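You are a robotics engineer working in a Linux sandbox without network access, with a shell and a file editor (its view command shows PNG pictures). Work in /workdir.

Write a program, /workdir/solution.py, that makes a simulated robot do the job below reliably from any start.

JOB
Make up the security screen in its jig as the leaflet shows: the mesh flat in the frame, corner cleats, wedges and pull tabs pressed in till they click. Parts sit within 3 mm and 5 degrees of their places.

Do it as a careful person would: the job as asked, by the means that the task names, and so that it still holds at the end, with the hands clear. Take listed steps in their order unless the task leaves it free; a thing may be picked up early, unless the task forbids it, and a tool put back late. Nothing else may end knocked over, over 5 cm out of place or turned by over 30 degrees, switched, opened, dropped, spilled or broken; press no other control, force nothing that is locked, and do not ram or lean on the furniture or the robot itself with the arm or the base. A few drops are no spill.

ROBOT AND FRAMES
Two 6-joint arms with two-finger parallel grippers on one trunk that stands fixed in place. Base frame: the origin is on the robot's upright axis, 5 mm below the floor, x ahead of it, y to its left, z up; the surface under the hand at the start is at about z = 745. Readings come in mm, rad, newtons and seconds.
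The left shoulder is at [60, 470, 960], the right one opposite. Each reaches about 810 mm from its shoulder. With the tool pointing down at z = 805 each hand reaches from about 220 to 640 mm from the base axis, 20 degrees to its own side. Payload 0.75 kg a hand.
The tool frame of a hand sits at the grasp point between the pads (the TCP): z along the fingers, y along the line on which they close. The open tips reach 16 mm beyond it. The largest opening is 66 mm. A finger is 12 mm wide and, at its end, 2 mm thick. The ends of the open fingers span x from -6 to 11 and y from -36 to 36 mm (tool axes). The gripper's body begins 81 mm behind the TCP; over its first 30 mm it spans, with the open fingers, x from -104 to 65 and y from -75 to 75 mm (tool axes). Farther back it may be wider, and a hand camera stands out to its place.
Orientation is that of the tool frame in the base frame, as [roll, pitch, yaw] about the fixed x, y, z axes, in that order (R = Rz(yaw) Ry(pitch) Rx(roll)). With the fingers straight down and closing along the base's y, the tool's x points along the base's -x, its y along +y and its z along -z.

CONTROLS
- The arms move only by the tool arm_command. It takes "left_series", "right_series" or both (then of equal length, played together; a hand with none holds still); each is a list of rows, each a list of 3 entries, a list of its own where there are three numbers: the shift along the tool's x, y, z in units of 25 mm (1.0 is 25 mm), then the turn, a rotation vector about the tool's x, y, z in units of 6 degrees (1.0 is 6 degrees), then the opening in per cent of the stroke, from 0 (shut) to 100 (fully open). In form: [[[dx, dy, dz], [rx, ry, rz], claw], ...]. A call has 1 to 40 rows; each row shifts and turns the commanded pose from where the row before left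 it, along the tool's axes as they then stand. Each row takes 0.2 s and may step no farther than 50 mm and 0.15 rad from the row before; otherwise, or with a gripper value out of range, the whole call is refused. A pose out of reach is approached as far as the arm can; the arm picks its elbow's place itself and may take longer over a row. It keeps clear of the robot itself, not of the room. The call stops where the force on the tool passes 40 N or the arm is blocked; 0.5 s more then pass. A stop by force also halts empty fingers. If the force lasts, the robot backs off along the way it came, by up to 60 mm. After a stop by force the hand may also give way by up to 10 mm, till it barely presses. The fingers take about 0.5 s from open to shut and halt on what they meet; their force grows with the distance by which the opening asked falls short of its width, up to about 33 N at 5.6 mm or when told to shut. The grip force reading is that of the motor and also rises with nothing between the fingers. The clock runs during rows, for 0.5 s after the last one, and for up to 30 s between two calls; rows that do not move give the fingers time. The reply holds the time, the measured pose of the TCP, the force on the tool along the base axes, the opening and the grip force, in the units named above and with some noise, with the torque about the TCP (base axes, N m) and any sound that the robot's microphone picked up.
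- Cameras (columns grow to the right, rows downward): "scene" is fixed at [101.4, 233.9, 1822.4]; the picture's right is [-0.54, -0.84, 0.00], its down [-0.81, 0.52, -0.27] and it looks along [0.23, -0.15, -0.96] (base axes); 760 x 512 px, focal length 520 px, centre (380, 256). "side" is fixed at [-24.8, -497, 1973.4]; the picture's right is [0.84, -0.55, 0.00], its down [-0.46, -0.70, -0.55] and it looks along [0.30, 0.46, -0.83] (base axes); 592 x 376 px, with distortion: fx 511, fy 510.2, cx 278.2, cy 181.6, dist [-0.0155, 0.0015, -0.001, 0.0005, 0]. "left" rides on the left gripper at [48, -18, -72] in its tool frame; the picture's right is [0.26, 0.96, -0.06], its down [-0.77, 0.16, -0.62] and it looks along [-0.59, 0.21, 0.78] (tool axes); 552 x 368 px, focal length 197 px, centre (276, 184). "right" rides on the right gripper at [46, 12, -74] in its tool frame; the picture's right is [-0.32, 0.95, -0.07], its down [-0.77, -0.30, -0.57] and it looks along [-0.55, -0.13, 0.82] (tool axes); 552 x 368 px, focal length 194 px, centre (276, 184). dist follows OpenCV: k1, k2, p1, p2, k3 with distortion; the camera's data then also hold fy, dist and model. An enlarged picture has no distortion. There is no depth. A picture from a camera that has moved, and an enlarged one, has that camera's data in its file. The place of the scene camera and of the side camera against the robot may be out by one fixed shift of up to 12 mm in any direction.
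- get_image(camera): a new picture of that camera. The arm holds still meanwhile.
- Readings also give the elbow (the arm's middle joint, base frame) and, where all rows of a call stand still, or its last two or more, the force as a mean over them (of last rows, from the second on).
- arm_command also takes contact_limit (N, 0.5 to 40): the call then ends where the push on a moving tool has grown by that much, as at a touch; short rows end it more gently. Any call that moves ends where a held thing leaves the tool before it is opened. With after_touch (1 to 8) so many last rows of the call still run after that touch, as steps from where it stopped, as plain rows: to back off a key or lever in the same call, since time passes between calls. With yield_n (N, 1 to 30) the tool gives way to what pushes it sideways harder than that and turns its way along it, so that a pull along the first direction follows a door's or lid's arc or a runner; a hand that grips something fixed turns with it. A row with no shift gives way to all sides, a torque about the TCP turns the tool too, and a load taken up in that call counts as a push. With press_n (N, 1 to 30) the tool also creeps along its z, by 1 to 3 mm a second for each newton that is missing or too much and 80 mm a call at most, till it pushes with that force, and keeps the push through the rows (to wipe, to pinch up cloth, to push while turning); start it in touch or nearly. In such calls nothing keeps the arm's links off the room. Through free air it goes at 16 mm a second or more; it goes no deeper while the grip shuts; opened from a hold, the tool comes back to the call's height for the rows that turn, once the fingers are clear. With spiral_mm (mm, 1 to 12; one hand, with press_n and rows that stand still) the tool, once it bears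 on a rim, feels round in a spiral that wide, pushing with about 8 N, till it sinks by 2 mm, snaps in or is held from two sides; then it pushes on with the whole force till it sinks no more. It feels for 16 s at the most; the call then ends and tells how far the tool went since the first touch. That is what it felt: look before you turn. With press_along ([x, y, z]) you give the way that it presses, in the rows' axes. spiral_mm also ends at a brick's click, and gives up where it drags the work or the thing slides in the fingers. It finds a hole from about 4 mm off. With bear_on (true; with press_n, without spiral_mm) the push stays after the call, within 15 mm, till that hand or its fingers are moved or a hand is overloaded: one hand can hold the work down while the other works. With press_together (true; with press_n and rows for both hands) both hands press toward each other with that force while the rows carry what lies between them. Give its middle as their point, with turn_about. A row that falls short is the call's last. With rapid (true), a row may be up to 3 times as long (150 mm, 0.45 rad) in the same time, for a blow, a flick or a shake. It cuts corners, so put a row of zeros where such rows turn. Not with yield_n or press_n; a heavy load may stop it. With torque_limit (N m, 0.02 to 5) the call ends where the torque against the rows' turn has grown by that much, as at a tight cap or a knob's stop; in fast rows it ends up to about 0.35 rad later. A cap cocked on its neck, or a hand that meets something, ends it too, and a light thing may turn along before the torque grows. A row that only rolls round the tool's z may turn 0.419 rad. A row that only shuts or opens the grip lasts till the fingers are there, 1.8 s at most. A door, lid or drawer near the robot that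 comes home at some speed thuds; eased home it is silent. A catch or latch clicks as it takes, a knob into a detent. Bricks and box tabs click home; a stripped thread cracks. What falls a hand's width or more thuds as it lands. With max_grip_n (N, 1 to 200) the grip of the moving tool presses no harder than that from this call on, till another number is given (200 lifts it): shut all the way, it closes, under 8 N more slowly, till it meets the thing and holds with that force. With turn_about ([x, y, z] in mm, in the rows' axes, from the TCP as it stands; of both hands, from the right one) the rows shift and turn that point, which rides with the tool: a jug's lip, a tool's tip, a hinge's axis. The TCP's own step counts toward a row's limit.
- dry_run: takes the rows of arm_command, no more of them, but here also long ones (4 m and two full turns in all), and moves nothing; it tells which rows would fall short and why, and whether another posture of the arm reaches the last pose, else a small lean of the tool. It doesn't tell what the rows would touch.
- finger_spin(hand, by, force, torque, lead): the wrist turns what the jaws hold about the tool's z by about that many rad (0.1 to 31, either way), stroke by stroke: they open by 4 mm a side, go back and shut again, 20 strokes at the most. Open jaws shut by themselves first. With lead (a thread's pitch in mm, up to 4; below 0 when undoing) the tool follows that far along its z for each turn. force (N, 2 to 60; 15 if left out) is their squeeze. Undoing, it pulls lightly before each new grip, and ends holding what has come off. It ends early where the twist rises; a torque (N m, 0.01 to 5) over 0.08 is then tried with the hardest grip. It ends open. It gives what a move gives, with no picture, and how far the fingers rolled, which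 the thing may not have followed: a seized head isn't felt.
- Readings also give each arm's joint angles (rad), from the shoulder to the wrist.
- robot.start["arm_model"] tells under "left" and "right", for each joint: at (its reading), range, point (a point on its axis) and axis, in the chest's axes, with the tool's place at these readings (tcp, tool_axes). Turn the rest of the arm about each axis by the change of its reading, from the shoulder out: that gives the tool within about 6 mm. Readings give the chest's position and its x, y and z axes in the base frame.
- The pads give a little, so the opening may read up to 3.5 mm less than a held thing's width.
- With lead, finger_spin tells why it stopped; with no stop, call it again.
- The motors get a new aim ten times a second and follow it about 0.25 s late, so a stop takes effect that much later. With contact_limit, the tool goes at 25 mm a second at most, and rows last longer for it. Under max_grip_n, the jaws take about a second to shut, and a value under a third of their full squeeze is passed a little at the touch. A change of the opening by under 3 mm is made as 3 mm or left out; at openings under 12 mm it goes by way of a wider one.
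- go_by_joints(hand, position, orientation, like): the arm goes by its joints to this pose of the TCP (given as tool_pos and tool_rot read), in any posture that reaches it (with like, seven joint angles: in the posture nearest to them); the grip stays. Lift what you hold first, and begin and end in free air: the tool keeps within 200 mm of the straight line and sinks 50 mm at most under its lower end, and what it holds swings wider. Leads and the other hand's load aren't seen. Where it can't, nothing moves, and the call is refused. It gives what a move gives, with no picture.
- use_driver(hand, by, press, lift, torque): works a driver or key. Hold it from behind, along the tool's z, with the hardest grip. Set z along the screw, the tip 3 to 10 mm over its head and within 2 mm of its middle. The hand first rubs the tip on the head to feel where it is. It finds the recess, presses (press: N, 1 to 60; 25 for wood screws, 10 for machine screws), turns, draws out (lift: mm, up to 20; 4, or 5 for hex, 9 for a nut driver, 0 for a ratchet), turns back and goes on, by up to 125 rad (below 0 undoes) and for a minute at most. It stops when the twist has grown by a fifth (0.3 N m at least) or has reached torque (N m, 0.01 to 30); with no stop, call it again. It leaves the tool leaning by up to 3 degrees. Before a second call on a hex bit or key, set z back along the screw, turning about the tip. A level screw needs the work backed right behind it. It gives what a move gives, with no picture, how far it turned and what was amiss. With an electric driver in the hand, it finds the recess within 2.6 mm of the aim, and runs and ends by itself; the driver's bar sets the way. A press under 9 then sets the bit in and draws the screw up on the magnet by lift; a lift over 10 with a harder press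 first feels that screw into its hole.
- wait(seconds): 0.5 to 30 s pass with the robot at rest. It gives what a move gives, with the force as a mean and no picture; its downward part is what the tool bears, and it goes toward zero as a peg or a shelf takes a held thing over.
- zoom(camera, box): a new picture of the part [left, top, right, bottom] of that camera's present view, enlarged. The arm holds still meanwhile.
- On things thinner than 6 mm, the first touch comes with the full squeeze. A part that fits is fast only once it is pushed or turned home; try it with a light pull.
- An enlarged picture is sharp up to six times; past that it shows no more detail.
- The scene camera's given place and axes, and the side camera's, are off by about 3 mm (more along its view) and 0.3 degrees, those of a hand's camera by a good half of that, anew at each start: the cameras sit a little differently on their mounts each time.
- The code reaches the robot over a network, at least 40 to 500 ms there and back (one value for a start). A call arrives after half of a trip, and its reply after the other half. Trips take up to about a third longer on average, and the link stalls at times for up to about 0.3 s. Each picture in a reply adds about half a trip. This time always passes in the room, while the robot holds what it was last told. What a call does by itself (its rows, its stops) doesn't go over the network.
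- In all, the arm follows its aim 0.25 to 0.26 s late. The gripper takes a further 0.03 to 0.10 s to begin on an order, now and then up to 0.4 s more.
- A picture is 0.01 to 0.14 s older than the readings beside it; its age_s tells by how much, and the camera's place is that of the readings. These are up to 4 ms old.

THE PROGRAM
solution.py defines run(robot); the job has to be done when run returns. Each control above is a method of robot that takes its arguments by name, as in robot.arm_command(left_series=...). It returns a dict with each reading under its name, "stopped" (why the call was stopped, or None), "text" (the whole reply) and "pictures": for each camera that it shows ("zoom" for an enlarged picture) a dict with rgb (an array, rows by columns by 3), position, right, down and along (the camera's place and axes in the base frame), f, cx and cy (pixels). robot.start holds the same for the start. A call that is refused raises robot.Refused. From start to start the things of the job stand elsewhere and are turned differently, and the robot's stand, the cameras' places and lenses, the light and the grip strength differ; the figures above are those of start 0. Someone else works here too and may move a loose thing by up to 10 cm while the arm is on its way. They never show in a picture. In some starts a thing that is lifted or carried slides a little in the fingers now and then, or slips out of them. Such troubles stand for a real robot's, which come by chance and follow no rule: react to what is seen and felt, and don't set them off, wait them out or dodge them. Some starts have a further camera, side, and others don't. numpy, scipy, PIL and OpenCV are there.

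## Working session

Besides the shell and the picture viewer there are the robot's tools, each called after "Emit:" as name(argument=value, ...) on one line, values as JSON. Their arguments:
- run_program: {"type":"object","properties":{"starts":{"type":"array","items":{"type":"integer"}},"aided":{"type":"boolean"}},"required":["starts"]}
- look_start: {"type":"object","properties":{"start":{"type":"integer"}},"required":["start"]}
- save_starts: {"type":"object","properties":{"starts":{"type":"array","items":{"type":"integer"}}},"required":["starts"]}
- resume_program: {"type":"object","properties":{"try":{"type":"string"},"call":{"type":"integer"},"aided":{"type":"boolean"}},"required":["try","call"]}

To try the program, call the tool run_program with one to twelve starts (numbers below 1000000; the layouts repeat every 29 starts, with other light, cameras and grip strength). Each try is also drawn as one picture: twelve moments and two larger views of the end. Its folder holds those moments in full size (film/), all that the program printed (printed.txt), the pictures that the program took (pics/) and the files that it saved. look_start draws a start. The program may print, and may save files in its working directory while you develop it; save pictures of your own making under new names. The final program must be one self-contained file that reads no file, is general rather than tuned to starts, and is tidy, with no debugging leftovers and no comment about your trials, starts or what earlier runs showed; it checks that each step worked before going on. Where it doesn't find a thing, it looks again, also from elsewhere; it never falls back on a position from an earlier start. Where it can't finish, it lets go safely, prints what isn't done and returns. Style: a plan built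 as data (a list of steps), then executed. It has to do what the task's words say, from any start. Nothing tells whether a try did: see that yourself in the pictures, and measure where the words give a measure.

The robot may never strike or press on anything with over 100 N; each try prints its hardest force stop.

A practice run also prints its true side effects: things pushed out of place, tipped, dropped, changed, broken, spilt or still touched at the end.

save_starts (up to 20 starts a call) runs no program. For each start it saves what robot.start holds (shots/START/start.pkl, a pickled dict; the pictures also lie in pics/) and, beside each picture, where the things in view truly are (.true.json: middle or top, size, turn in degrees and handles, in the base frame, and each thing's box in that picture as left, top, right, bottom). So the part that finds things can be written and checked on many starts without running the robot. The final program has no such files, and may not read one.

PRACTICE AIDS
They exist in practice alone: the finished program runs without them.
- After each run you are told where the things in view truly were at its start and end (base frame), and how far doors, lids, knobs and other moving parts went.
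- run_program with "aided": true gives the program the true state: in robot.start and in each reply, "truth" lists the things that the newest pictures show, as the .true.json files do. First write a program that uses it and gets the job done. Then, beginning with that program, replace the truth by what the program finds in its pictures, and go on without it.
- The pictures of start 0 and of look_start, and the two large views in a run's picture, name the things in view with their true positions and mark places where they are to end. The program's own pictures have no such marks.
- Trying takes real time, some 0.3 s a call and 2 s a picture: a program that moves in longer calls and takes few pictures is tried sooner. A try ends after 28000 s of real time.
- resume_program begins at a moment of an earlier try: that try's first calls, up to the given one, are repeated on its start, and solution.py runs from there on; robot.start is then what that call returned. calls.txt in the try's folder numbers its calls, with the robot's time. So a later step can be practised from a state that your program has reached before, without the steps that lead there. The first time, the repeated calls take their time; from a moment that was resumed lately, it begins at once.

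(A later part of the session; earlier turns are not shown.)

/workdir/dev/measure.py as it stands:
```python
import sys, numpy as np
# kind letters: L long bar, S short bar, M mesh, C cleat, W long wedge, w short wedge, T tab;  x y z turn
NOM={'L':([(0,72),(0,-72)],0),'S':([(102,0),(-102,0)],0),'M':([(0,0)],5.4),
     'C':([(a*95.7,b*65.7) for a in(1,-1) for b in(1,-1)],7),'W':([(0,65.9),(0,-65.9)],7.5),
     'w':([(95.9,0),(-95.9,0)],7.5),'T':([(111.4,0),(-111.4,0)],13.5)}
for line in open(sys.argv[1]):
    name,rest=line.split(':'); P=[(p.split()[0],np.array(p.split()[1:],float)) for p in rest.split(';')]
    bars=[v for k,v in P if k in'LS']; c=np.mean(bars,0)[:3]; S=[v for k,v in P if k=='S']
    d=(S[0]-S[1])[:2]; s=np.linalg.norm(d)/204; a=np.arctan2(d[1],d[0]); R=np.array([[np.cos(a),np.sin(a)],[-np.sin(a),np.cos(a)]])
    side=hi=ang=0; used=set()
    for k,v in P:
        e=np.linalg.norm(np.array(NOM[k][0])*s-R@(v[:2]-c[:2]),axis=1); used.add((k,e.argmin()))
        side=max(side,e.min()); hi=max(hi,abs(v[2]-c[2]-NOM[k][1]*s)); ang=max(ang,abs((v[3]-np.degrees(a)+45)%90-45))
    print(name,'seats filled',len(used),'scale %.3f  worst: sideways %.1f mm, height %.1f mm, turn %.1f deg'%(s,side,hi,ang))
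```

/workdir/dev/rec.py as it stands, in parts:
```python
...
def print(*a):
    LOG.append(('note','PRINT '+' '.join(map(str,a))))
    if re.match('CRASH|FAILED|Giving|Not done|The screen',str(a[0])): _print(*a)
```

Emit:
run_program(starts=[348,352,355,358,359,363,364,365,366,367,370,371])

```text
start 348: the program ran to its end; ended at 2310 s after 1120 calls; force stops 0; side effects: none; picture: runs/041_start348/film.png
truly, at the start (base frame, mm): long frame bar middle [675.0, 393.0, 752.0], turned 54.0 degrees; short frame bar middle [364.0, 419.0, 752.0], turned -74.0 degrees; long frame bar middle [510.0, 473.0, 752.0], turned -66.0 degrees; short frame bar middle [299.0, 354.0, 752.0], turned -75.0 degrees; steel mesh sheet middle [523.0, -199.0, 772.0], turned -80.0 degrees; corner cleat middle [291.0, 573.0, 753.0], turned 123.0 degrees; long mesh wedge middle [398.0, -228.0, 761.0], turned -85.0 degrees; corner cleat middle [224.0, 391.0, 753.0], turned 1.0 degrees; short mesh wedge middle [314.0, -235.0, 761.0], turned 95.0 degrees; pull tab middle [292.0, -8.0, 752.0], turned -11.0 degrees; corner cleat middle [287.0, 169.0, 753.0], turned 87.0 degrees; long mesh wedge middle [356.0, -231.0, 761.0], turned -85.0 degrees; corner cleat middle [252.0, 77.0, 753.0], turned 25.0 degrees; short mesh wedge middle [473.0, -66.0, 752.0], turned 3.0 degrees; pull tab middle [294.0, -72.0, 752.0], turned -77.0 degrees; wedge board middle [335.0, -233.0, 753.0], turned -85.0 degrees
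truly, at the end (base frame, mm): long frame bar middle [383.0, 97.0, 764.0], turned -85.0 degrees; short frame bar middle [446.0, 205.0, 764.0], turned -175.0 degrees; long frame bar middle [527.0, 110.0, 764.0], turned 95.0 degrees; short frame bar middle [465.0, 2.0, 764.0], turned 5.0 degrees; steel mesh sheet middle [455.0, 104.0, 769.0], turned -85.0 degrees; corner cleat middle [530.0, 14.0, 771.0], turned 5.0 degrees; long mesh wedge middle [389.0, 98.0, 771.0], turned -85.0 degrees; corner cleat middle [380.0, 193.0, 771.0], turned -175.0 degrees; short mesh wedge middle [446.0, 199.0, 771.0], turned -175.0 degrees; pull tab middle [445.0, 214.0, 778.0], turned -175.0 degrees; corner cleat middle [513.0, 205.0, 771.0], turned 95.0 degrees; long mesh wedge middle [521.0, 109.0, 771.0], turned -85.0 degrees; corner cleat middle [398.0, 2.0, 771.0], turned -85.0 degrees; short mesh wedge middle [464.0, 8.0, 771.0], turned -175.0 degrees; pull tab middle [466.0, -7.0, 778.0], turned 5.0 degrees; pull handle box middle [375.0, -853.0, 758.0], turned -87.0 degrees
far long bar: the long bar slipped out of the fingers
right short wedge: the short wedge was missed by the fingers
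right short wedge: the short wedge was missed by the fingers
right short wedge: the short wedge slipped out of the fingers
left short wedge: no short wedge is to be found
The screen is made up.

start 352: the program ran to its end; ended at 1359 s after 874 calls; force stops 1, the hardest at 42 N; side effects: none; picture: runs/041_start352/film.png
truly, at the start (base frame, mm): long frame bar middle [470.0, 408.0, 744.0], turned 97.0 degrees; short frame bar middle [675.0, 153.0, 744.0], turned -81.0 degrees; long frame bar middle [583.0, 329.0, 744.0], turned -83.0 degrees; short frame bar middle [390.0, 325.0, 744.0], turned -112.0 degrees; steel mesh sheet middle [614.0, -211.0, 764.0], turned -116.0 degrees; corner cleat middle [334.0, -138.0, 745.0], turned 22.0 degrees; long mesh wedge middle [448.0, -315.0, 753.0], turned -98.0 degrees; corner cleat middle [362.0, 144.0, 745.0], turned 30.0 degrees; short mesh wedge middle [464.0, -153.0, 744.0], turned -174.0 degrees; pull tab middle [308.0, 203.0, 744.0], turned -114.0 degrees; corner cleat middle [376.0, 26.0, 745.0], turned -98.0 degrees; long mesh wedge middle [410.0, -295.0, 753.0], turned -97.0 degrees; corner cleat middle [304.0, 44.0, 745.0], turned 77.0 degrees; short mesh wedge middle [328.0, -285.0, 753.0], turned 83.0 degrees; pull tab middle [339.0, 466.0, 744.0], turned 124.0 degrees; wedge board middle [389.0, -293.0, 745.0], turned -97.0 degrees
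truly, at the end (base frame, mm): long frame bar middle [579.0, 15.0, 756.0], turned 89.0 degrees; short frame bar middle [507.0, -84.0, 756.0], turned -1.0 degrees; long frame bar middle [438.0, 17.0, 756.0], turned -91.0 degrees; short frame bar middle [510.0, 116.0, 756.0], turned 179.0 degrees; steel mesh sheet middle [508.0, 16.0, 761.0], turned -91.0 degrees; corner cleat middle [442.0, -77.0, 763.0], turned -91.0 degrees; long mesh wedge middle [573.0, 15.0, 763.0], turned -91.0 degrees; corner cleat middle [575.0, 109.0, 763.0], turned 89.0 degrees; short mesh wedge middle [507.0, -78.0, 763.0], turned -1.0 degrees; pull tab middle [507.0, -93.0, 769.0], turned 179.0 degrees; corner cleat middle [445.0, 111.0, 763.0], turned 179.0 degrees; long mesh wedge middle [444.0, 17.0, 763.0], turned -91.0 degrees; corner cleat middle [572.0, -79.0, 763.0], turned -1.0 degrees; short mesh wedge middle [510.0, 110.0, 763.0], turned -1.0 degrees; pull tab middle [510.0, 125.0, 769.0], turned 179.0 degrees; pull handle box middle [327.0, -927.0, 751.0], turned -93.0 degrees
The screen is made up.

start 355: the program ran to its end; ended at 1726 s after 976 calls; force stops 1, the hardest at 45 N; side effects: none; picture: runs/041_start355/film.png
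truly, at the start (base frame, mm): long frame bar middle [736.0, 372.0, 748.0], turned -104.0 degrees; short frame bar middle [540.0, 334.0, 748.0], turned -85.0 degrees; long frame bar middle [609.0, 249.0, 748.0], turned -91.0 degrees; short frame bar middle [469.0, 275.0, 748.0], turned -94.0 degrees; steel mesh sheet middle [599.0, -323.0, 769.0], turned -89.0 degrees; corner cleat middle [457.0, 420.0, 749.0], turned 173.0 degrees; long mesh wedge middle [497.0, -350.0, 758.0], turned -93.0 degrees; corner cleat middle [377.0, 320.0, 749.0], turned 94.0 degrees; short mesh wedge middle [353.0, -191.0, 748.0], turned 64.0 degrees; pull tab middle [502.0, 171.0, 747.0], turned -153.0 degrees; corner cleat middle [378.0, 198.0, 749.0], turned -108.0 degrees; long mesh wedge middle [452.0, -348.0, 758.0], turned -93.0 degrees; corner cleat middle [386.0, 76.0, 749.0], turned 167.0 degrees; short mesh wedge middle [311.0, -357.0, 748.0], turned 86.0 degrees; pull tab middle [360.0, -74.0, 747.0], turned 84.0 degrees; wedge board middle [429.0, -347.0, 749.0], turned -93.0 degrees
truly, at the end (base frame, mm): long frame bar middle [477.0, -33.0, 761.0], turned -93.0 degrees; short frame bar middle [549.0, -146.0, 761.0], turned -3.0 degrees; long frame bar middle [631.0, -40.0, 761.0], turned 87.0 degrees; short frame bar middle [559.0, 73.0, 761.0], turned 177.0 degrees; steel mesh sheet middle [553.0, -37.0, 767.0], turned -93.0 degrees; corner cleat middle [630.0, 63.0, 769.0], turned 87.0 degrees; long mesh wedge middle [625.0, -40.0, 769.0], turned -93.0 degrees; corner cleat middle [488.0, 70.0, 769.0], turned 177.0 degrees; short mesh wedge middle [549.0, -139.0, 769.0], turned -3.0 degrees; pull tab middle [560.0, 83.0, 776.0], turned 178.0 degrees; corner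 cleat middle [478.0, -136.0, 769.0], turned -93.0 degrees; long mesh wedge middle [484.0, -33.0, 769.0], turned 87.0 degrees; corner cleat middle [620.0, -143.0, 769.0], turned -3.0 degrees; short mesh wedge middle [559.0, 66.0, 769.0], turned -3.0 degrees; pull tab middle [549.0, -156.0, 776.0], turned -2.0 degrees
The screen is made up.

start 358: the program ran to its end; ended at 4780 s after 2136 calls; force stops 0; side effects: none; picture: runs/041_start358/film.png
truly, at the start (base frame, mm): long frame bar middle [403.0, 147.0, 751.0], turned -94.0 degrees; short frame bar middle [528.0, 226.0, 751.0], turned 76.0 degrees; long frame bar middle [474.0, 289.0, 751.0], turned -97.0 degrees; short frame bar middle [609.0, 137.0, 751.0], turned -98.0 degrees; steel mesh sheet middle [579.0, -419.0, 772.0], turned 116.0 degrees; corner cleat middle [352.0, -36.0, 752.0], turned -60.0 degrees; long mesh wedge middle [473.0, -448.0, 760.0], turned -93.0 degrees; corner cleat middle [321.0, 174.0, 752.0], turned 162.0 degrees; short mesh wedge middle [723.0, -388.0, 751.0], turned 63.0 degrees; pull tab middle [376.0, -169.0, 750.0], turned -151.0 degrees; corner cleat middle [329.0, 66.0, 752.0], turned -81.0 degrees; long mesh wedge middle [431.0, -454.0, 760.0], turned -93.0 degrees; corner cleat middle [595.0, -275.0, 752.0], turned -86.0 degrees; short mesh wedge middle [441.0, -286.0, 751.0], turned -10.0 degrees; pull tab middle [393.0, 315.0, 750.0], turned -90.0 degrees; wedge board middle [411.0, -445.0, 752.0], turned -93.0 degrees
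truly, at the end (base frame, mm): long frame bar middle [583.0, -106.0, 763.0], turned 90.0 degrees; short frame bar middle [511.0, -6.0, 763.0], turned -180.0 degrees; long frame bar middle [441.0, -107.0, 763.0], turned -90.0 degrees; short frame bar middle [513.0, -207.0, 763.0], turned 0.0 degrees; steel mesh sheet middle [511.0, -107.0, 768.0], turned 90.0 degrees; corner cleat middle [578.0, -201.0, 770.0], turned 0.0 degrees; long mesh wedge middle [447.0, -107.0, 770.0], turned 90.0 degrees; corner cleat middle [577.0, -12.0, 770.0], turned 90.0 degrees; short mesh wedge middle [511.0, -13.0, 770.0], turned -180.0 degrees; pull tab middle [511.0, 3.0, 776.0], turned 0.0 degrees; corner cleat middle [446.0, -13.0, 770.0], turned -179.0 degrees; long mesh wedge middle [577.0, -106.0, 770.0], turned -90.0 degrees; corner cleat middle [447.0, -202.0, 770.0], turned -90.0 degrees; short mesh wedge middle [513.0, -201.0, 770.0], turned 0.0 degrees; pull tab middle [513.0, -216.0, 776.0], turned 0.0 degrees; wedge board middle [406.0, -445.0, 752.0], turned -93.0 degrees
mesh: the mesh does not drop into its recess
mesh: the mesh does not drop into its recess
mesh: the mesh does not drop into its recess
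mesh: the mesh does not drop into its recess
mesh: the mesh does not drop into its recess
mesh: the mesh does not drop into its recess
left short wedge: the short wedge is not where it was
left short wedge: the short wedge lies otherwise than it seemed to
left short wedge: the right arm does not reach that far
left short wedge: the short wedge was missed by the fingers
The screen is made up.

start 359: the program ran to its end; ended at 1471 s after 922 calls; force stops 3, the hardest at 45 N; side effects: none; picture: runs/041_start359/film.png
truly, at the start (base frame, mm): long frame bar middle [642.0, 349.0, 742.0], turned 55.0 degrees; short frame bar middle [478.0, 296.0, 742.0], turned -83.0 degrees; long frame bar middle [406.0, 341.0, 742.0], turned 84.0 degrees; short frame bar middle [549.0, 399.0, 742.0], turned -87.0 degrees; steel mesh sheet middle [583.0, -217.0, 764.0], turned 78.0 degrees; corner cleat middle [335.0, -135.0, 743.0], turned 41.0 degrees; long mesh wedge middle [464.0, -253.0, 752.0], turned -87.0 degrees; corner cleat middle [320.0, 298.0, 743.0], turned -75.0 degrees; short mesh wedge middle [379.0, -264.0, 752.0], turned -88.0 degrees; pull tab middle [325.0, 107.0, 742.0], turned 46.0 degrees; corner cleat middle [328.0, 175.0, 743.0], turned 169.0 degrees; long mesh wedge middle [421.0, -258.0, 752.0], turned -87.0 degrees; corner cleat middle [373.0, -17.0, 743.0], turned -151.0 degrees; short mesh wedge middle [283.0, -188.0, 743.0], turned -89.0 degrees; pull tab middle [317.0, 388.0, 742.0], turned -54.0 degrees; wedge board middle [400.0, -263.0, 744.0], turned -87.0 degrees
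truly, at the end (base frame, mm): long frame bar middle [443.0, 15.0, 755.0], turned -89.0 degrees; short frame bar middle [520.0, -88.0, 755.0], turned 1.0 degrees; long frame bar middle [591.0, 18.0, 755.0], turned 91.0 degrees; short frame bar middle [514.0, 121.0, 755.0], turned -179.0 degrees; steel mesh sheet middle [516.0, 17.0, 761.0], turned 91.0 degrees; corner cleat middle [588.0, -81.0, 762.0], turned 1.0 degrees; long mesh wedge middle [585.0, 18.0, 763.0], turned -89.0 degrees; corner cleat middle [446.0, 113.0, 762.0], turned -178.0 degrees; short mesh wedge middle [520.0, -82.0, 763.0], turned -179.0 degrees; pull tab middle [514.0, 130.0, 769.0], turned -179.0 degrees; corner cleat middle [583.0, 116.0, 762.0], turned 91.0 degrees; long mesh wedge middle [449.0, 15.0, 763.0], turned -89.0 degrees; corner cleat middle [451.0, -84.0, 762.0], turned -89.0 degrees; short mesh wedge middle [514.0, 114.0, 763.0], turned 1.0 degrees; pull tab middle [520.0, -98.0, 769.0], turned 1.0 degrees; pull handle box middle [371.0, -933.0, 750.0], turned -91.0 degrees
The screen is made up.

start 363: the program ran to its end; ended at 1517 s after 818 calls; force stops 2, the hardest at 42 N; side effects: none; picture: runs/041_start363/film.png
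truly, at the start (base frame, mm): long frame bar middle [354.0, 329.0, 749.0], turned -91.0 degrees; short frame bar middle [422.0, 266.0, 749.0], turned 78.0 degrees; long frame bar middle [607.0, 293.0, 749.0], turned 83.0 degrees; short frame bar middle [506.0, 333.0, 749.0], turned -107.0 degrees; steel mesh sheet middle [558.0, -296.0, 769.0], turned -89.0 degrees; corner cleat middle [353.0, 507.0, 750.0], turned -91.0 degrees; long mesh wedge middle [397.0, -246.0, 758.0], turned -107.0 degrees; corner cleat middle [252.0, 357.0, 750.0], turned -158.0 degrees; short mesh wedge middle [271.0, -18.0, 750.0], turned -76.0 degrees; pull tab middle [347.0, -70.0, 749.0], turned 93.0 degrees; corner cleat middle [276.0, 474.0, 750.0], turned -7.0 degrees; long mesh wedge middle [359.0, -235.0, 758.0], turned -107.0 degrees; corner cleat middle [289.0, 200.0, 750.0], turned -89.0 degrees; short mesh wedge middle [283.0, -212.0, 758.0], turned 73.0 degrees; pull tab middle [320.0, -4.0, 749.0], turned 10.0 degrees; wedge board middle [340.0, -229.0, 750.0], turned -107.0 degrees
truly, at the end (base frame, mm): long frame bar middle [530.0, 46.0, 760.0], turned 92.0 degrees; short frame bar middle [465.0, -52.0, 760.0], turned 2.0 degrees; long frame bar middle [394.0, 43.0, 760.0], turned -88.0 degrees; short frame bar middle [459.0, 140.0, 760.0], turned -178.0 degrees; steel mesh sheet middle [461.0, 45.0, 766.0], turned -88.0 degrees; corner cleat middle [527.0, -44.0, 767.0], turned 2.0 degrees; long mesh wedge middle [524.0, 46.0, 768.0], turned -88.0 degrees; corner cleat middle [403.0, -48.0, 767.0], turned -89.0 degrees; short mesh wedge middle [459.0, 134.0, 768.0], turned 2.0 degrees; pull tab middle [465.0, -60.0, 773.0], turned 2.0 degrees; corner cleat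 middle [397.0, 133.0, 767.0], turned -178.0 degrees; long mesh wedge middle [400.0, 43.0, 768.0], turned -88.0 degrees; corner cleat middle [521.0, 136.0, 767.0], turned 91.0 degrees; short mesh wedge middle [465.0, -46.0, 768.0], turned 2.0 degrees; pull tab middle [459.0, 149.0, 773.0], turned 2.0 degrees; pull handle box middle [321.0, -906.0, 756.0], turned -90.0 degrees
The screen is made up.

start 364: the program ran to its end; ended at 1484 s after 894 calls; force stops 0; side effects: none; picture: runs/041_start364/film.png
truly, at the start (base frame, mm): long frame bar middle [597.0, 401.0, 741.0], turned 72.0 degrees; short frame bar middle [388.0, 365.0, 741.0], turned -62.0 degrees; long frame bar middle [320.0, 324.0, 741.0], turned -63.0 degrees; short frame bar middle [463.0, 327.0, 741.0], turned -98.0 degrees; steel mesh sheet middle [596.0, -279.0, 760.0], turned 101.0 degrees; corner cleat middle [287.0, 158.0, 742.0], turned 81.0 degrees; long mesh wedge middle [463.0, -284.0, 750.0], turned -70.0 degrees; corner cleat middle [228.0, 352.0, 742.0], turned 179.0 degrees; short mesh wedge middle [294.0, -36.0, 742.0], turned 90.0 degrees; pull tab middle [372.0, -120.0, 741.0], turned 119.0 degrees; corner cleat middle [388.0, 490.0, 742.0], turned -99.0 degrees; long mesh wedge middle [681.0, -246.0, 742.0], turned 70.0 degrees; corner cleat middle [529.0, -144.0, 742.0], turned 103.0 degrees; short mesh wedge middle [346.0, -326.0, 750.0], turned 110.0 degrees; pull tab middle [280.0, 102.0, 741.0], turned 2.0 degrees; wedge board middle [405.0, -305.0, 742.0], turned -70.0 degrees
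truly, at the end (base frame, mm): long frame bar middle [410.0, 24.0, 753.0], turned -84.0 degrees; short frame bar middle [491.0, -67.0, 753.0], turned 6.0 degrees; long frame bar middle [550.0, 39.0, 753.0], turned 96.0 degrees; short frame bar middle [469.0, 131.0, 753.0], turned -174.0 degrees; steel mesh sheet middle [480.0, 32.0, 758.0], turned 96.0 degrees; corner cleat middle [534.0, 132.0, 760.0], turned 96.0 degrees; long mesh wedge middle [544.0, 39.0, 760.0], turned -84.0 degrees; corner cleat middle [405.0, 118.0, 760.0], turned -174.0 degrees; short mesh wedge middle [470.0, 125.0, 760.0], turned -174.0 degrees; pull tab middle [492.0, -76.0, 766.0], turned 6.0 degrees; corner cleat middle [426.0, -69.0, 760.0], turned -84.0 degrees; long mesh wedge middle [416.0, 25.0, 760.0], turned 96.0 degrees; corner cleat middle [555.0, -55.0, 760.0], turned 6.0 degrees; short mesh wedge middle [490.0, -61.0, 760.0], turned -174.0 degrees; pull tab middle [468.0, 140.0, 766.0], turned -174.0 degrees; pull handle box middle [417.0, -926.0, 748.0], turned -86.0 degrees
The screen is made up.

start 365: the program ran to its end; ended at 1724 s after 901 calls; force stops 0; side effects: none; picture: runs/041_start365/film.png
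truly, at the start (base frame, mm): long frame bar middle [462.0, 310.0, 746.0], turned -134.0 degrees; short frame bar middle [509.0, 523.0, 746.0], turned -27.0 degrees; long frame bar middle [563.0, 288.0, 746.0], turned -98.0 degrees; short frame bar middle [711.0, 293.0, 746.0], turned -94.0 degrees; steel mesh sheet middle [600.0, -362.0, 765.0], turned 113.0 degrees; corner cleat middle [343.0, 378.0, 747.0], turned 168.0 degrees; long mesh wedge middle [462.0, -354.0, 756.0], turned -92.0 degrees; corner cleat middle [344.0, 296.0, 747.0], turned -83.0 degrees; short mesh wedge middle [436.0, -190.0, 747.0], turned -15.0 degrees; pull tab middle [371.0, -64.0, 746.0], turned 81.0 degrees; corner cleat middle [397.0, 182.0, 747.0], turned -152.0 degrees; long mesh wedge middle [417.0, -352.0, 756.0], turned -92.0 degrees; corner cleat middle [334.0, 54.0, 747.0], turned -96.0 degrees; short mesh wedge middle [328.0, -347.0, 756.0], turned 88.0 degrees; pull tab middle [340.0, -186.0, 746.0], turned 174.0 degrees; wedge board middle [395.0, -350.0, 747.0], turned -92.0 degrees
truly, at the end (base frame, mm): long frame bar middle [598.0, -8.0, 759.0], turned 88.0 degrees; short frame bar middle [525.0, 103.0, 759.0], turned 178.0 degrees; long frame bar middle [444.0, -2.0, 759.0], turned -92.0 degrees; short frame bar middle [518.0, -113.0, 759.0], turned -2.0 degrees; steel mesh sheet middle [520.0, -5.0, 765.0], turned 88.0 degrees; corner cleat middle [447.0, -105.0, 767.0], turned -92.0 degrees; long mesh wedge middle [591.0, -7.0, 767.0], turned -92.0 degrees; corner cleat middle [595.0, 95.0, 767.0], turned 89.0 degrees; short mesh wedge middle [518.0, -107.0, 767.0], turned -2.0 degrees; pull tab middle [525.0, 113.0, 774.0], turned -2.0 degrees; corner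 cleat middle [454.0, 99.0, 767.0], turned 178.0 degrees; long mesh wedge middle [451.0, -3.0, 767.0], turned 88.0 degrees; corner cleat middle [588.0, -109.0, 767.0], turned -2.0 degrees; short mesh wedge middle [525.0, 97.0, 767.0], turned -2.0 degrees; pull tab middle [517.0, -123.0, 774.0], turned -2.0 degrees; pull handle box middle [322.0, -944.0, 753.0], turned -94.0 degrees
right short bar: the short bar lies otherwise than it seemed to
The screen is made up.

start 366: the program ran to its end; ended at 2044 s after 1235 calls; force stops 2, the hardest at 46 N; side effects: none; picture: runs/041_start366/film.png
truly, at the start (base frame, mm): long frame bar middle [684.0, 375.0, 752.0], turned 56.0 degrees; short frame bar middle [498.0, 233.0, 752.0], turned -82.0 degrees; long frame bar middle [550.0, 297.0, 752.0], turned -75.0 degrees; short frame bar middle [405.0, 278.0, 752.0], turned -71.0 degrees; steel mesh sheet middle [614.0, -315.0, 771.0], turned -106.0 degrees; corner cleat middle [408.0, 431.0, 752.0], turned 132.0 degrees; long mesh wedge middle [482.0, -303.0, 761.0], turned -80.0 degrees; corner cleat middle [359.0, 198.0, 752.0], turned -87.0 degrees; short mesh wedge middle [402.0, -316.0, 761.0], turned 100.0 degrees; pull tab middle [387.0, 36.0, 751.0], turned -144.0 degrees; corner cleat middle [359.0, 109.0, 752.0], turned -147.0 degrees; long mesh wedge middle [442.0, -309.0, 761.0], turned -80.0 degrees; corner cleat middle [397.0, -47.0, 752.0], turned -137.0 degrees; short mesh wedge middle [414.0, -162.0, 752.0], turned -17.0 degrees; pull tab middle [335.0, -2.0, 751.0], turned -102.0 degrees; wedge board middle [422.0, -313.0, 753.0], turned -80.0 degrees
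truly, at the end (base frame, mm): long frame bar middle [472.0, -7.0, 763.0], turned -89.0 degrees; short frame bar middle [544.0, -103.0, 763.0], turned 1.0 degrees; long frame bar middle [611.0, -3.0, 763.0], turned 91.0 degrees; short frame bar middle [539.0, 93.0, 763.0], turned -179.0 degrees; steel mesh sheet middle [541.0, -5.0, 769.0], turned -89.0 degrees; corner cleat middle [476.0, 86.0, 770.0], turned -179.0 degrees; long mesh wedge middle [478.0, -6.0, 770.0], turned 91.0 degrees; corner cleat middle [603.0, 89.0, 770.0], turned 91.0 degrees; short mesh wedge middle [539.0, 87.0, 770.0], turned -178.0 degrees; pull tab middle [545.0, -112.0, 776.0], turned 1.0 degrees; corner cleat middle [479.0, -99.0, 770.0], turned -88.0 degrees; long mesh wedge middle [605.0, -4.0, 770.0], turned -89.0 degrees; corner cleat middle [608.0, -96.0, 770.0], turned 2.0 degrees; short mesh wedge middle [544.0, -97.0, 770.0], turned -179.0 degrees; pull tab middle [539.0, 102.0, 776.0], turned -178.0 degrees
far long wedge: the long wedge slipped out of the fingers
near long wedge: the long wedge was missed by the fingers
near long wedge: the long wedge slipped out of the fingers
near long wedge: the long wedge has fallen over
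right pull tab: the tab was missed by the fingers
The screen is made up.

start 367: the program ran to its end; ended at 1527 s after 951 calls; force stops 0; side effects: none; picture: runs/041_start367/film.png
truly, at the start (base frame, mm): long frame bar middle [513.0, 424.0, 753.0], turned 167.0 degrees; short frame bar middle [731.0, 264.0, 753.0], turned -86.0 degrees; long frame bar middle [594.0, 259.0, 753.0], turned -96.0 degrees; short frame bar middle [512.0, 213.0, 753.0], turned -101.0 degrees; steel mesh sheet middle [634.0, -365.0, 774.0], turned -92.0 degrees; corner cleat middle [390.0, 177.0, 753.0], turned -81.0 degrees; long mesh wedge middle [660.0, -225.0, 753.0], turned 179.0 degrees; corner cleat middle [386.0, -37.0, 753.0], turned -56.0 degrees; short mesh wedge middle [424.0, -302.0, 762.0], turned 82.0 degrees; pull tab middle [382.0, 116.0, 752.0], turned -38.0 degrees; corner cleat middle [403.0, -167.0, 753.0], turned -21.0 degrees; long mesh wedge middle [464.0, -307.0, 762.0], turned -98.0 degrees; corner cleat middle [414.0, 24.0, 753.0], turned 73.0 degrees; short mesh wedge middle [374.0, -453.0, 753.0], turned -77.0 degrees; pull tab middle [433.0, 283.0, 752.0], turned 94.0 degrees; wedge board middle [444.0, -305.0, 753.0], turned -98.0 degrees
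truly, at the end (base frame, mm): long frame bar middle [647.0, -44.0, 764.0], turned 91.0 degrees; short frame bar middle [580.0, -142.0, 764.0], turned 1.0 degrees; long frame bar middle [510.0, -46.0, 764.0], turned -89.0 degrees; short frame bar middle [577.0, 51.0, 764.0], turned -179.0 degrees; steel mesh sheet middle [578.0, -46.0, 769.0], turned -89.0 degrees; corner cleat middle [515.0, 44.0, 771.0], turned -179.0 degrees; long mesh wedge middle [641.0, -45.0, 771.0], turned -89.0 degrees; corner cleat middle [517.0, -137.0, 771.0], turned -89.0 degrees; short mesh wedge middle [577.0, 45.0, 771.0], turned 1.0 degrees; pull tab middle [580.0, -151.0, 777.0], turned 1.0 degrees; corner cleat middle [643.0, -136.0, 771.0], turned 1.0 degrees; long mesh wedge middle [516.0, -46.0, 771.0], turned -89.0 degrees; corner cleat middle [640.0, 46.0, 771.0], turned 91.0 degrees; short mesh wedge middle [580.0, -136.0, 771.0], turned -179.0 degrees; pull tab middle [577.0, 60.0, 777.0], turned -179.0 degrees
right short bar: the left arm does not reach that far
The screen is made up.

start 370: the program ran to its end; ended at 1534 s after 868 calls; force stops 0; side effects: none; picture: runs/041_start370/film.png
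truly, at the start (base frame, mm): long frame bar middle [445.0, 236.0, 751.0], turned -96.0 degrees; short frame bar middle [356.0, 259.0, 751.0], turned -79.0 degrees; long frame bar middle [554.0, 260.0, 751.0], turned -110.0 degrees; short frame bar middle [605.0, 197.0, 751.0], turned 81.0 degrees; steel mesh sheet middle [565.0, -381.0, 769.0], turned 101.0 degrees; corner cleat middle [249.0, 134.0, 752.0], turned 88.0 degrees; long mesh wedge middle [460.0, -402.0, 760.0], turned -85.0 degrees; corner cleat middle [300.0, 34.0, 752.0], turned 33.0 degrees; short mesh wedge middle [501.0, -239.0, 752.0], turned -10.0 degrees; pull tab middle [293.0, -297.0, 751.0], turned 30.0 degrees; corner cleat middle [273.0, 227.0, 752.0], turned -61.0 degrees; long mesh wedge middle [419.0, -405.0, 760.0], turned -85.0 degrees; corner cleat middle [359.0, -205.0, 752.0], turned 124.0 degrees; short mesh wedge middle [336.0, -412.0, 760.0], turned 95.0 degrees; pull tab middle [364.0, 441.0, 751.0], turned 152.0 degrees; wedge board middle [398.0, -407.0, 752.0], turned -85.0 degrees
truly, at the end (base frame, mm): long frame bar middle [550.0, -28.0, 763.0], turned 95.0 degrees; short frame bar middle [470.0, 66.0, 763.0], turned -175.0 degrees; long frame bar middle [408.0, -41.0, 763.0], turned -85.0 degrees; short frame bar middle [488.0, -135.0, 763.0], turned 5.0 degrees; steel mesh sheet middle [479.0, -35.0, 768.0], turned 95.0 degrees; corner cleat middle [405.0, 54.0, 770.0], turned -175.0 degrees; long mesh wedge middle [544.0, -29.0, 770.0], turned -85.0 degrees; corner cleat middle [423.0, -135.0, 770.0], turned -85.0 degrees; short mesh wedge middle [488.0, -129.0, 770.0], turned 5.0 degrees; pull tab middle [489.0, -144.0, 776.0], turned -175.0 degrees;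 corner cleat middle [535.0, 66.0, 770.0], turned 95.0 degrees; long mesh wedge middle [414.0, -40.0, 770.0], turned 95.0 degrees; corner cleat middle [553.0, -123.0, 770.0], turned 5.0 degrees; short mesh wedge middle [471.0, 59.0, 770.0], turned 5.0 degrees; pull tab middle [469.0, 75.0, 776.0], turned -175.0 degrees; wedge board middle [397.0, -407.0, 752.0], turned -85.0 degrees
near long bar: the long bar is not where it was
near right cleat: the cleat slipped out of the fingers
The screen is made up.

start 371: the program ran to its end; ended at 1547 s after 847 calls; force stops 2, the hardest at 46 N; side effects: none; picture: runs/041_start371/film.png
truly, at the start (base frame, mm): long frame bar middle [628.0, 104.0, 742.0], turned 90.0 degrees; short frame bar middle [562.0, 219.0, 742.0], turned -79.0 degrees; long frame bar middle [461.0, 283.0, 742.0], turned 98.0 degrees; short frame bar middle [367.0, 212.0, 742.0], turned -52.0 degrees; steel mesh sheet middle [639.0, -298.0, 761.0], turned -56.0 degrees; corner cleat middle [230.0, 382.0, 743.0], turned -3.0 degrees; long mesh wedge middle [478.0, -389.0, 751.0], turned -99.0 degrees; corner cleat middle [362.0, -188.0, 743.0], turned -108.0 degrees; short mesh wedge middle [400.0, -377.0, 751.0], turned 81.0 degrees; pull tab middle [266.0, 191.0, 742.0], turned -13.0 degrees; corner cleat middle [276.0, 125.0, 743.0], turned -86.0 degrees; long mesh wedge middle [439.0, -383.0, 751.0], turned -99.0 degrees; corner cleat middle [293.0, 25.0, 743.0], turned -55.0 degrees; short mesh wedge middle [306.0, -338.0, 743.0], turned 98.0 degrees; pull tab middle [355.0, -110.0, 742.0], turned -9.0 degrees
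truly, at the end (base frame, mm): long frame bar middle [424.0, -56.0, 753.0], turned -83.0 degrees; short frame bar middle [502.0, -142.0, 753.0], turned 7.0 degrees; long frame bar middle [557.0, -40.0, 753.0], turned 97.0 degrees; short frame bar middle [480.0, 47.0, 753.0], turned -173.0 degrees; steel mesh sheet middle [490.0, -47.0, 758.0], turned -83.0 degrees; corner cleat middle [419.0, 34.0, 760.0], turned -173.0 degrees; long mesh wedge middle [430.0, -55.0, 760.0], turned 97.0 degrees; corner cleat middle [562.0, -129.0, 760.0], turned 7.0 degrees; short mesh wedge middle [501.0, -136.0, 760.0], turned 7.0 degrees; pull tab middle [503.0, -150.0, 766.0], turned 7.0 degrees; corner cleat middle [440.0, -144.0, 760.0], turned -83.0 degrees; long mesh wedge middle [552.0, -40.0, 760.0], turned -83.0 degrees; corner cleat middle [541.0, 49.0, 760.0], turned 97.0 degrees; short mesh wedge middle [481.0, 41.0, 760.0], turned -173.0 degrees; pull tab middle [479.0, 55.0, 766.0], turned 7.0 degrees
The screen is made up.
```

```bash
cd /workdir && cat > dev/ends041.txt <<'EOF'
348:L 383 97 764 -85;S 446 205 764 -175;L 527 110 764 95;S 465 2 764 5;M 455 104 769 -85;C 530 14 771 5;W 389 98 771 -85;C 380 193 771 -175;w 446 199 771 -175;T 445 214 778 -175;C 513 205 771 95;W 521 109 771 -85;C 398 2 771 -85;w 464 8 771 -175;T 466 -7 778 5
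352:L 579 15 756 89;S 507 -84 756 -1;L 438 17 756 -91;S 510 116 756 179;M 508 16 761 -91;C 442 -77 763 -91;W 573 15 763 -91;C 575 109 763 89;w 507 -78 763 -1;T 507 -93 769 179;C 445 111 763 179;W 444 17 763 -91;C 572 -79 763 -1;w 510 110 763 -1;T 510 125 769 179
355:L 477 -33 761 -93;S 549 -146 761 -3;L 631 -40 761 87;S 559 73 761 177;M 553 -37 767 -93;C 630 63 769 87;W 625 -40 769 -93;C 488 70 769 177;w 549 -139 769 -3;T 560 83 776 178;C 478 -136 769 -93;W 484 -33 769 87;C 620 -143 769 -3;w 559 66 769 -3;T 549 -156 776 -2
358:L 583 -106 763 90;S 511 -6 763 -180;L 441 -107 763 -90;S 513 -207 763 0;M 511 -107 768 90;C 578 -201 770 0;W 447 -107 770 90;C 577 -12 770 90;w 511 -13 770 -180;T 511 3 776 0;C 446 -13 770 -179;W 577 -106 770 -90;C 447 -202 770 -90;w 513 -201 770 0;T 513 -216 776 0
359:L 443 15 755 -89;S 520 -88 755 1;L 591 18 755 91;S 514 121 755 -179;M 516 17 761 91;C 588 -81 762 1;W 585 18 763 -89;C 446 113 762 -178;w 520 -82 763 -179;T 514 130 769 -179;C 583 116 762 91;W 449 15 763 -89;C 451 -84 762 -89;w 514 114 763 1;T 520 -98 769 1
363:L 530 46 760 92;S 465 -52 760 2;L 394 43 760 -88;S 459 140 760 -178;M 461 45 766 -88;C 527 -44 767 2;W 524 46 768 -88;C 403 -48 767 -89;w 459 134 768 2;T 465 -60 773 2;C 397 133 767 -178;W 400 43 768 -88;C 521 136 767 91;w 465 -46 768 2;T 459 149 773 2
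364:L 410 24 753 -84;S 491 -67 753 6;L 550 39 753 96;S 469 131 753 -174;M 480 32 758 96;C 534 132 760 96;W 544 39 760 -84;C 405 118 760 -174;w 470 125 760 -174;T 492 -76 766 6;C 426 -69 760 -84;W 416 25 760 96;C 555 -55 760 6;w 490 -61 760 -174;T 468 140 766 -174
365:L 598 -8 759 88;S 525 103 759 178;L 444 -2 759 -92;S 518 -113 759 -2;M 520 -5 765 88;C 447 -105 767 -92;W 591 -7 767 -92;C 595 95 767 89;w 518 -107 767 -2;T 525 113 774 -2;C 454 99 767 178;W 451 -3 767 88;C 588 -109 767 -2;w 525 97 767 -2;T 517 -123 774 -2
366:L 472 -7 763 -89;S 544 -103 763 1;L 611 -3 763 91;S 539 93 763 -179;M 541 -5 769 -89;C 476 86 770 -179;W 478 -6 770 91;C 603 89 770 91;w 539 87 770 -178;T 545 -112 776 1;C 479 -99 770 -88;W 605 -4 770 -89;C 608 -96 770 2;w 544 -97 770 -179;T 539 102 776 -178
367:L 647 -44 764 91;S 580 -142 764 1;L 510 -46 764 -89;S 577 51 764 -179;M 578 -46 769 -89;C 515 44 771 -179;W 641 -45 771 -89;C 517 -137 771 -89;w 577 45 771 1;T 580 -151 777 1;C 643 -136 771 1;W 516 -46 771 -89;C 640 46 771 91;w 580 -136 771 -179;T 577 60 777 -179
370:L 550 -28 763 95;S 470 66 763 -175;L 408 -41 763 -85;S 488 -135 763 5;M 479 -35 768 95;C 405 54 770 -175;W 544 -29 770 -85;C 423 -135 770 -85;w 488 -129 770 5;T 489 -144 776 -175;C 535 66 770 95;W 414 -40 770 95;C 553 -123 770 5;w 471 59 770 5;T 469 75 776 -175
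371:L 424 -56 753 -83;S 502 -142 753 7;L 557 -40 753 97;S 480 47 753 -173;M 490 -47 758 -83;C 419 34 760 -173;W 430 -55 760 97;C 562 -129 760 7;w 501 -136 760 7;T 503 -150 766 7;C 440 -144 760 -83;W 552 -40 760 -83;C 541 49 760 97;w 481 41 760 -173;T 479 55 766 7
EOF
python3 dev/measure.py dev/ends041.txt; ls runs/041_start358/pics | grep zoom | grep png | tr '\n' ' ' | head -c 3000
```

```text
348 seats filled 15 scale 0.999  worst: sideways 1.3 mm, height 0.5 mm, turn 0.3 deg
352 seats filled 15 scale 0.981  worst: sideways 0.7 mm, height 0.4 mm, turn 0.1 deg
355 seats filled 15 scale 1.075  worst: sideways 1.1 mm, height 0.5 mm, turn 0.6 deg
358 seats filled 15 scale 0.985  worst: sideways 1.3 mm, height 0.4 mm, turn 0.6 deg
359 seats filled 15 scale 1.025  worst: sideways 1.6 mm, height 0.5 mm, turn 0.6 deg
363 seats filled 15 scale 0.942  worst: sideways 1.2 mm, height 0.9 mm, turn 0.8 deg
364 seats filled 15 scale 0.977  worst: sideways 1.3 mm, height 0.3 mm, turn 0.3 deg
365 seats filled 15 scale 1.059  worst: sideways 1.7 mm, height 0.7 mm, turn 0.9 deg
366 seats filled 15 scale 0.961  worst: sideways 1.8 mm, height 0.8 mm, turn 0.5 deg
367 seats filled 15 scale 0.946  worst: sideways 1.5 mm, height 0.4 mm, turn 0.1 deg
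370 seats filled 15 scale 0.989  worst: sideways 1.1 mm, height 0.4 mm, turn 0.1 deg
371 seats filled 15 scale 0.933  worst: sideways 1.1 mm, height 0.5 mm, turn 0.4 deg
007_zoom.png 009_zoom.png 010_zoom.png 011_zoom.png 012_zoom.png 013_zoom.png 015_zoom.png 016_zoom.png 017_zoom.png 018_zoom.png 019_zoom.png 021_zoom.png 022_zoom.png 023_zoom.png 024_zoom.png 026_zoom.png 027_zoom.png 028_zoom.png 1005_zoom.png 1035_zoom.png 1036_zoom.png 1037_zoom.png 1038_zoom.png 1039_zoom.png 1040_zoom.png 1041_zoom.png 1042_zoom.png 1043_zoom.png 1044_zoom.png 1045_zoom.png 1046_zoom.png 1047_zoom.png 1060_zoom.png 1077_zoom.png 1093_zoom.png 1116_zoom.png 1134_zoom.png 1149_zoom.png 1162_zoom.png 1179_zoom.png 1196_zoom.png 1212_zoom.png 1213_zoom.png 1214_zoom.png 1215_zoom.png 1216_zoom.png 1217_zoom.png 1218_zoom.png 1219_zoom.png 1220_zoom.png 1221_zoom.png 1222_zoom.png 1223_zoom.png 1224_zoom.png 1237_zoom.png 1250_zoom.png 1262_zoom.png 1276_zoom.png 1292_zoom.png 1305_zoom.png 1323_zoom.png 1338_zoom.png 1356_zoom.png 1376_zoom.png 1377_zoom.png 1378_zoom.png 1379_zoom.png 1380_zoom.png 1381_zoom.png 1382_zoom.png 1383_zoom.png 1384_zoom.png 1385_zoom.png 1386_zoom.png 1387_zoom.png 1388_zoom.png 1401_zoom.png 1415_zoom.png 1431_zoom.png 1446_zoom.png 1459_zoom.png 1475_zoom.png 1492_zoom.png 1505_zoom.png 1521_zoom.png 1536_zoom.png 1537_zoom.png 1538_zoom.png 1539_zoom.png 1540_zoom.png 1541_zoom.png 1542_zoom.png 1543_zoom.png 1544_zoom.png 1545_zoom.png 1546_zoom.png 1547_zoom.png 1548_zoom.png 1563_zoom.png 1578_zoom.png 1596_zoom.png 1598_zoom.png 1599_zoom.png 1655_zoom.png 1656_zoom.png 1657_zoom.png 1725_zoom.png 1726_zoom.png 1845_zoom.png 1846_zoom.png 1847_zoom.png 1848_zoom.png 1849_zoom.png 1850_zoom.png 1851_zoom.png 1852_zoom.png 1853_zoom.png 1854_zoom.png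 1855_zoom.png 1856_zoom.png 1877_zoom.png 1920_zoom.png 1957_zoom.png 1989_zoom.png 2021_zoom.png 449_zoom.png 481_zoom.png 510_zoom.png 521_zoom.png 548_zoom.png 563_zoom.png 578_zoom.png 606_zoom.png 619_zoom.png 648_zoom.png 664_zoom.png 665_zoom.png 666_zoom.png 667_zoom.png 668_zoom.png 669_zoom.png 670_zoom.png 671_zoom.png 672_zoom.png 673_zoom.png 674_zoom.png 675_zoom.png 676_zoom.png 690_zoom.png 717_zoom.png 741_zoom.png 758_zoom.png 773_zoom.png 785_zoom.png 816_zoom.png 830_zoom.png 843_zoom.png 863_zoom.png 864_zoom.png 865_zoom.png 866_zoom.png 867_zoom.png 868_zoom.png 869_zoom.png 870_zoom.png 871_zoom.png 872_zoom.png 873_zoom.png 874_zoom.png 875_zoom.png 888_zoom.png 901_zoom.png 916_zoom.png 932_zoom.png 946_zoom.png 960_zoom.png 972_zoom.png 990_zoom.png 
```

```bash
cd /workdir && ls -l --time-style=full-iso dev/ends040.txt runs/041_start*/solution.py runs/041_start*/film.png | awk '{print $6,$7,$9}' | cut -c1-19,30- ; python3 - <<'EOF'
from PIL import Image
ims=[Image.open(f'/workdir/runs/041_start358/pics/{n}_zoom.png') for n in (510,606,946,1323,1578,1596)]
w,h=ims[0].size; print(w,h)
s=Image.new('RGB',(2*w,3*h))
for k,i in enumerate(ims): s.paste(i,((k%2)*w,(k//2)*h))
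s.save('/tmp/a.png')
EOF
```

```text
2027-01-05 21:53:17 dev/ends040.txt
1970-01-01 00:00:00 runs/041_start348/film.png
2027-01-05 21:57:01 runs/041_start348/solution.py
1970-01-01 00:00:00 runs/041_start352/film.png
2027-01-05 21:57:04 runs/041_start352/solution.py
1970-01-01 00:00:00 runs/041_start355/film.png
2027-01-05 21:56:25 runs/041_start355/solution.py
1970-01-01 00:00:00 runs/041_start358/film.png
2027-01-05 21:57:03 runs/041_start358/solution.py
1970-01-01 00:00:00 runs/041_start359/film.png
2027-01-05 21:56:25 runs/041_start359/solution.py
1970-01-01 00:00:00 runs/041_start363/film.png
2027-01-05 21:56:25 runs/041_start363/solution.py
1970-01-01 00:00:00 runs/041_start364/film.png
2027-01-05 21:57:42 runs/041_start364/solution.py
1970-01-01 00:00:00 runs/041_start365/film.png
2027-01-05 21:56:25 runs/041_start365/solution.py
1970-01-01 00:00:00 runs/041_start366/film.png
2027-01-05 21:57:40 runs/041_start366/solution.py
1970-01-01 00:00:00 runs/041_start367/film.png
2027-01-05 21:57:47 runs/041_start367/solution.py
1970-01-01 00:00:00 runs/041_start370/film.png
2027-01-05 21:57:37 runs/041_start370/solution.py
1970-01-01 00:00:00 runs/041_start371/film.png
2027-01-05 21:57:03 runs/041_start371/solution.py
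760 512
```

View /tmp/a.png

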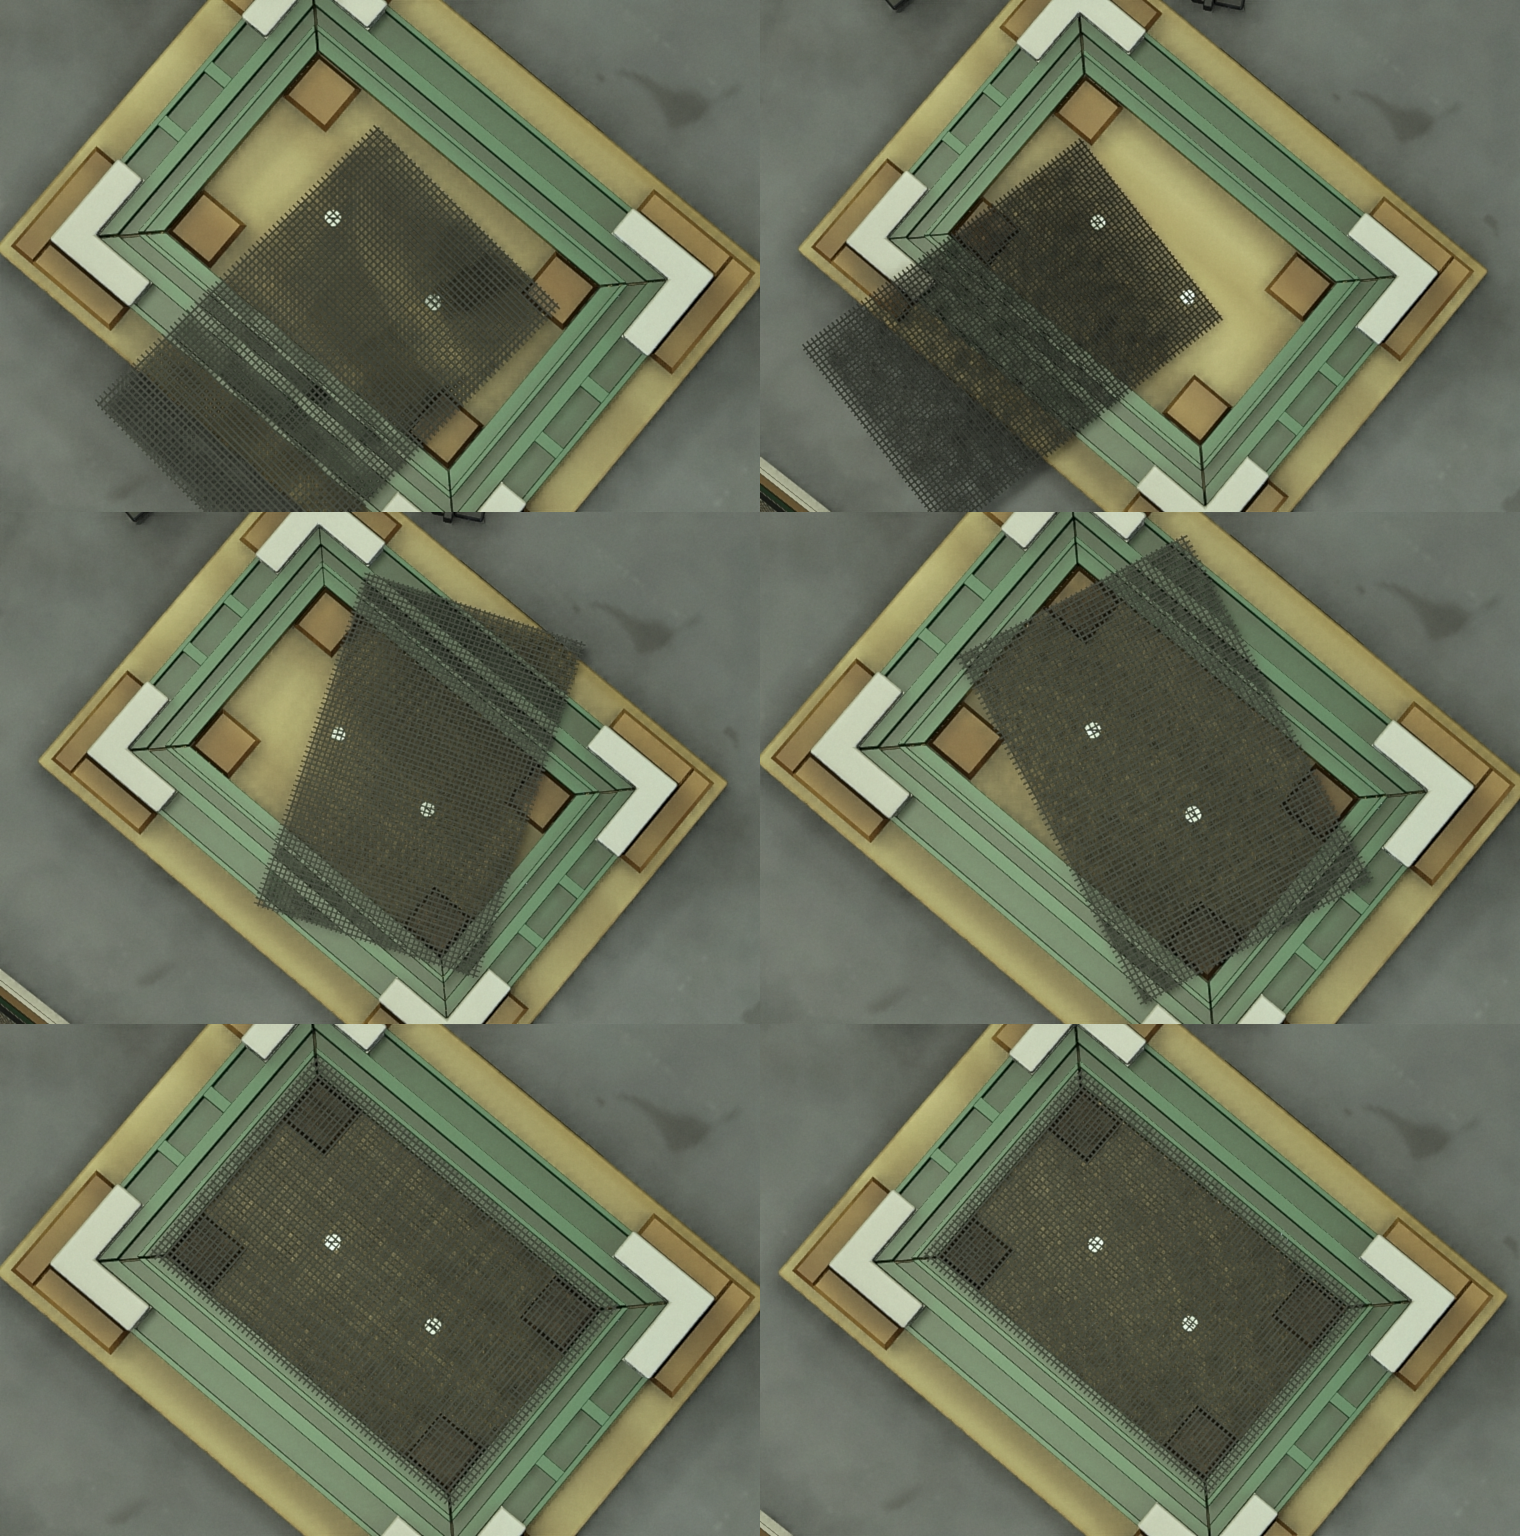

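```bash
cd /workdir; stat -c '%y | %z %n' runs/041_start3{48,52,58,71}/{printed.txt,calls.txt} runs/041_start3{48,52,58,71} dev/ends041.txt | sed 's/\.[0-9]* +0000//g'; ls runs/041_start358/pics | grep png | awk -F_ '$1>=478 && $1<=510' | tr '\n' ' '; python3 - <<'EOF'
from PIL import Image
import glob,os
fs=sorted(f for f in glob.glob('/workdir/runs/041_start358/pics/*.png') if 482<=int(os.path.basename(f).split('_')[0])<=508)
ims=[Image.open(f).resize((552,368)) for f in fs][:6]
s=Image.new('RGB',(2*552,3*368))
for k,i in enumerate(ims): s.paste(i,((k%2)*552,(k//2)*368))
s.save('/tmp/a.png')
EOF
```

```text
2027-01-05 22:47:41 | 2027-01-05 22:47:41 runs/041_start348/printed.txt
1970-01-01 00:00:00 | 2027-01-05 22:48:24 runs/041_start348/calls.txt
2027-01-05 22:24:32 | 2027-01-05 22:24:32 runs/041_start352/printed.txt
1970-01-01 00:00:00 | 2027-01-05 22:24:58 runs/041_start352/calls.txt
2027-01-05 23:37:02 | 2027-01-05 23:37:02 runs/041_start358/printed.txt
1970-01-01 00:00:00 | 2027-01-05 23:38:18 runs/041_start358/calls.txt
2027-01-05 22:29:19 | 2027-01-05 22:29:19 runs/041_start371/printed.txt
1970-01-01 00:00:00 | 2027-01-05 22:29:52 runs/041_start371/calls.txt
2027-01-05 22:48:24 | 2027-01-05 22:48:24 runs/041_start348
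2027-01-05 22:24:58 | 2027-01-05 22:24:58 runs/041_start352
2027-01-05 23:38:18 | 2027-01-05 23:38:18 runs/041_start358
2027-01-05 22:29:52 | 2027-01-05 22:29:52 runs/041_start371
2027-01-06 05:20:25 | 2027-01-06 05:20:25 dev/ends041.txt
481_zoom.png 484_right.png 510_zoom.png 
```

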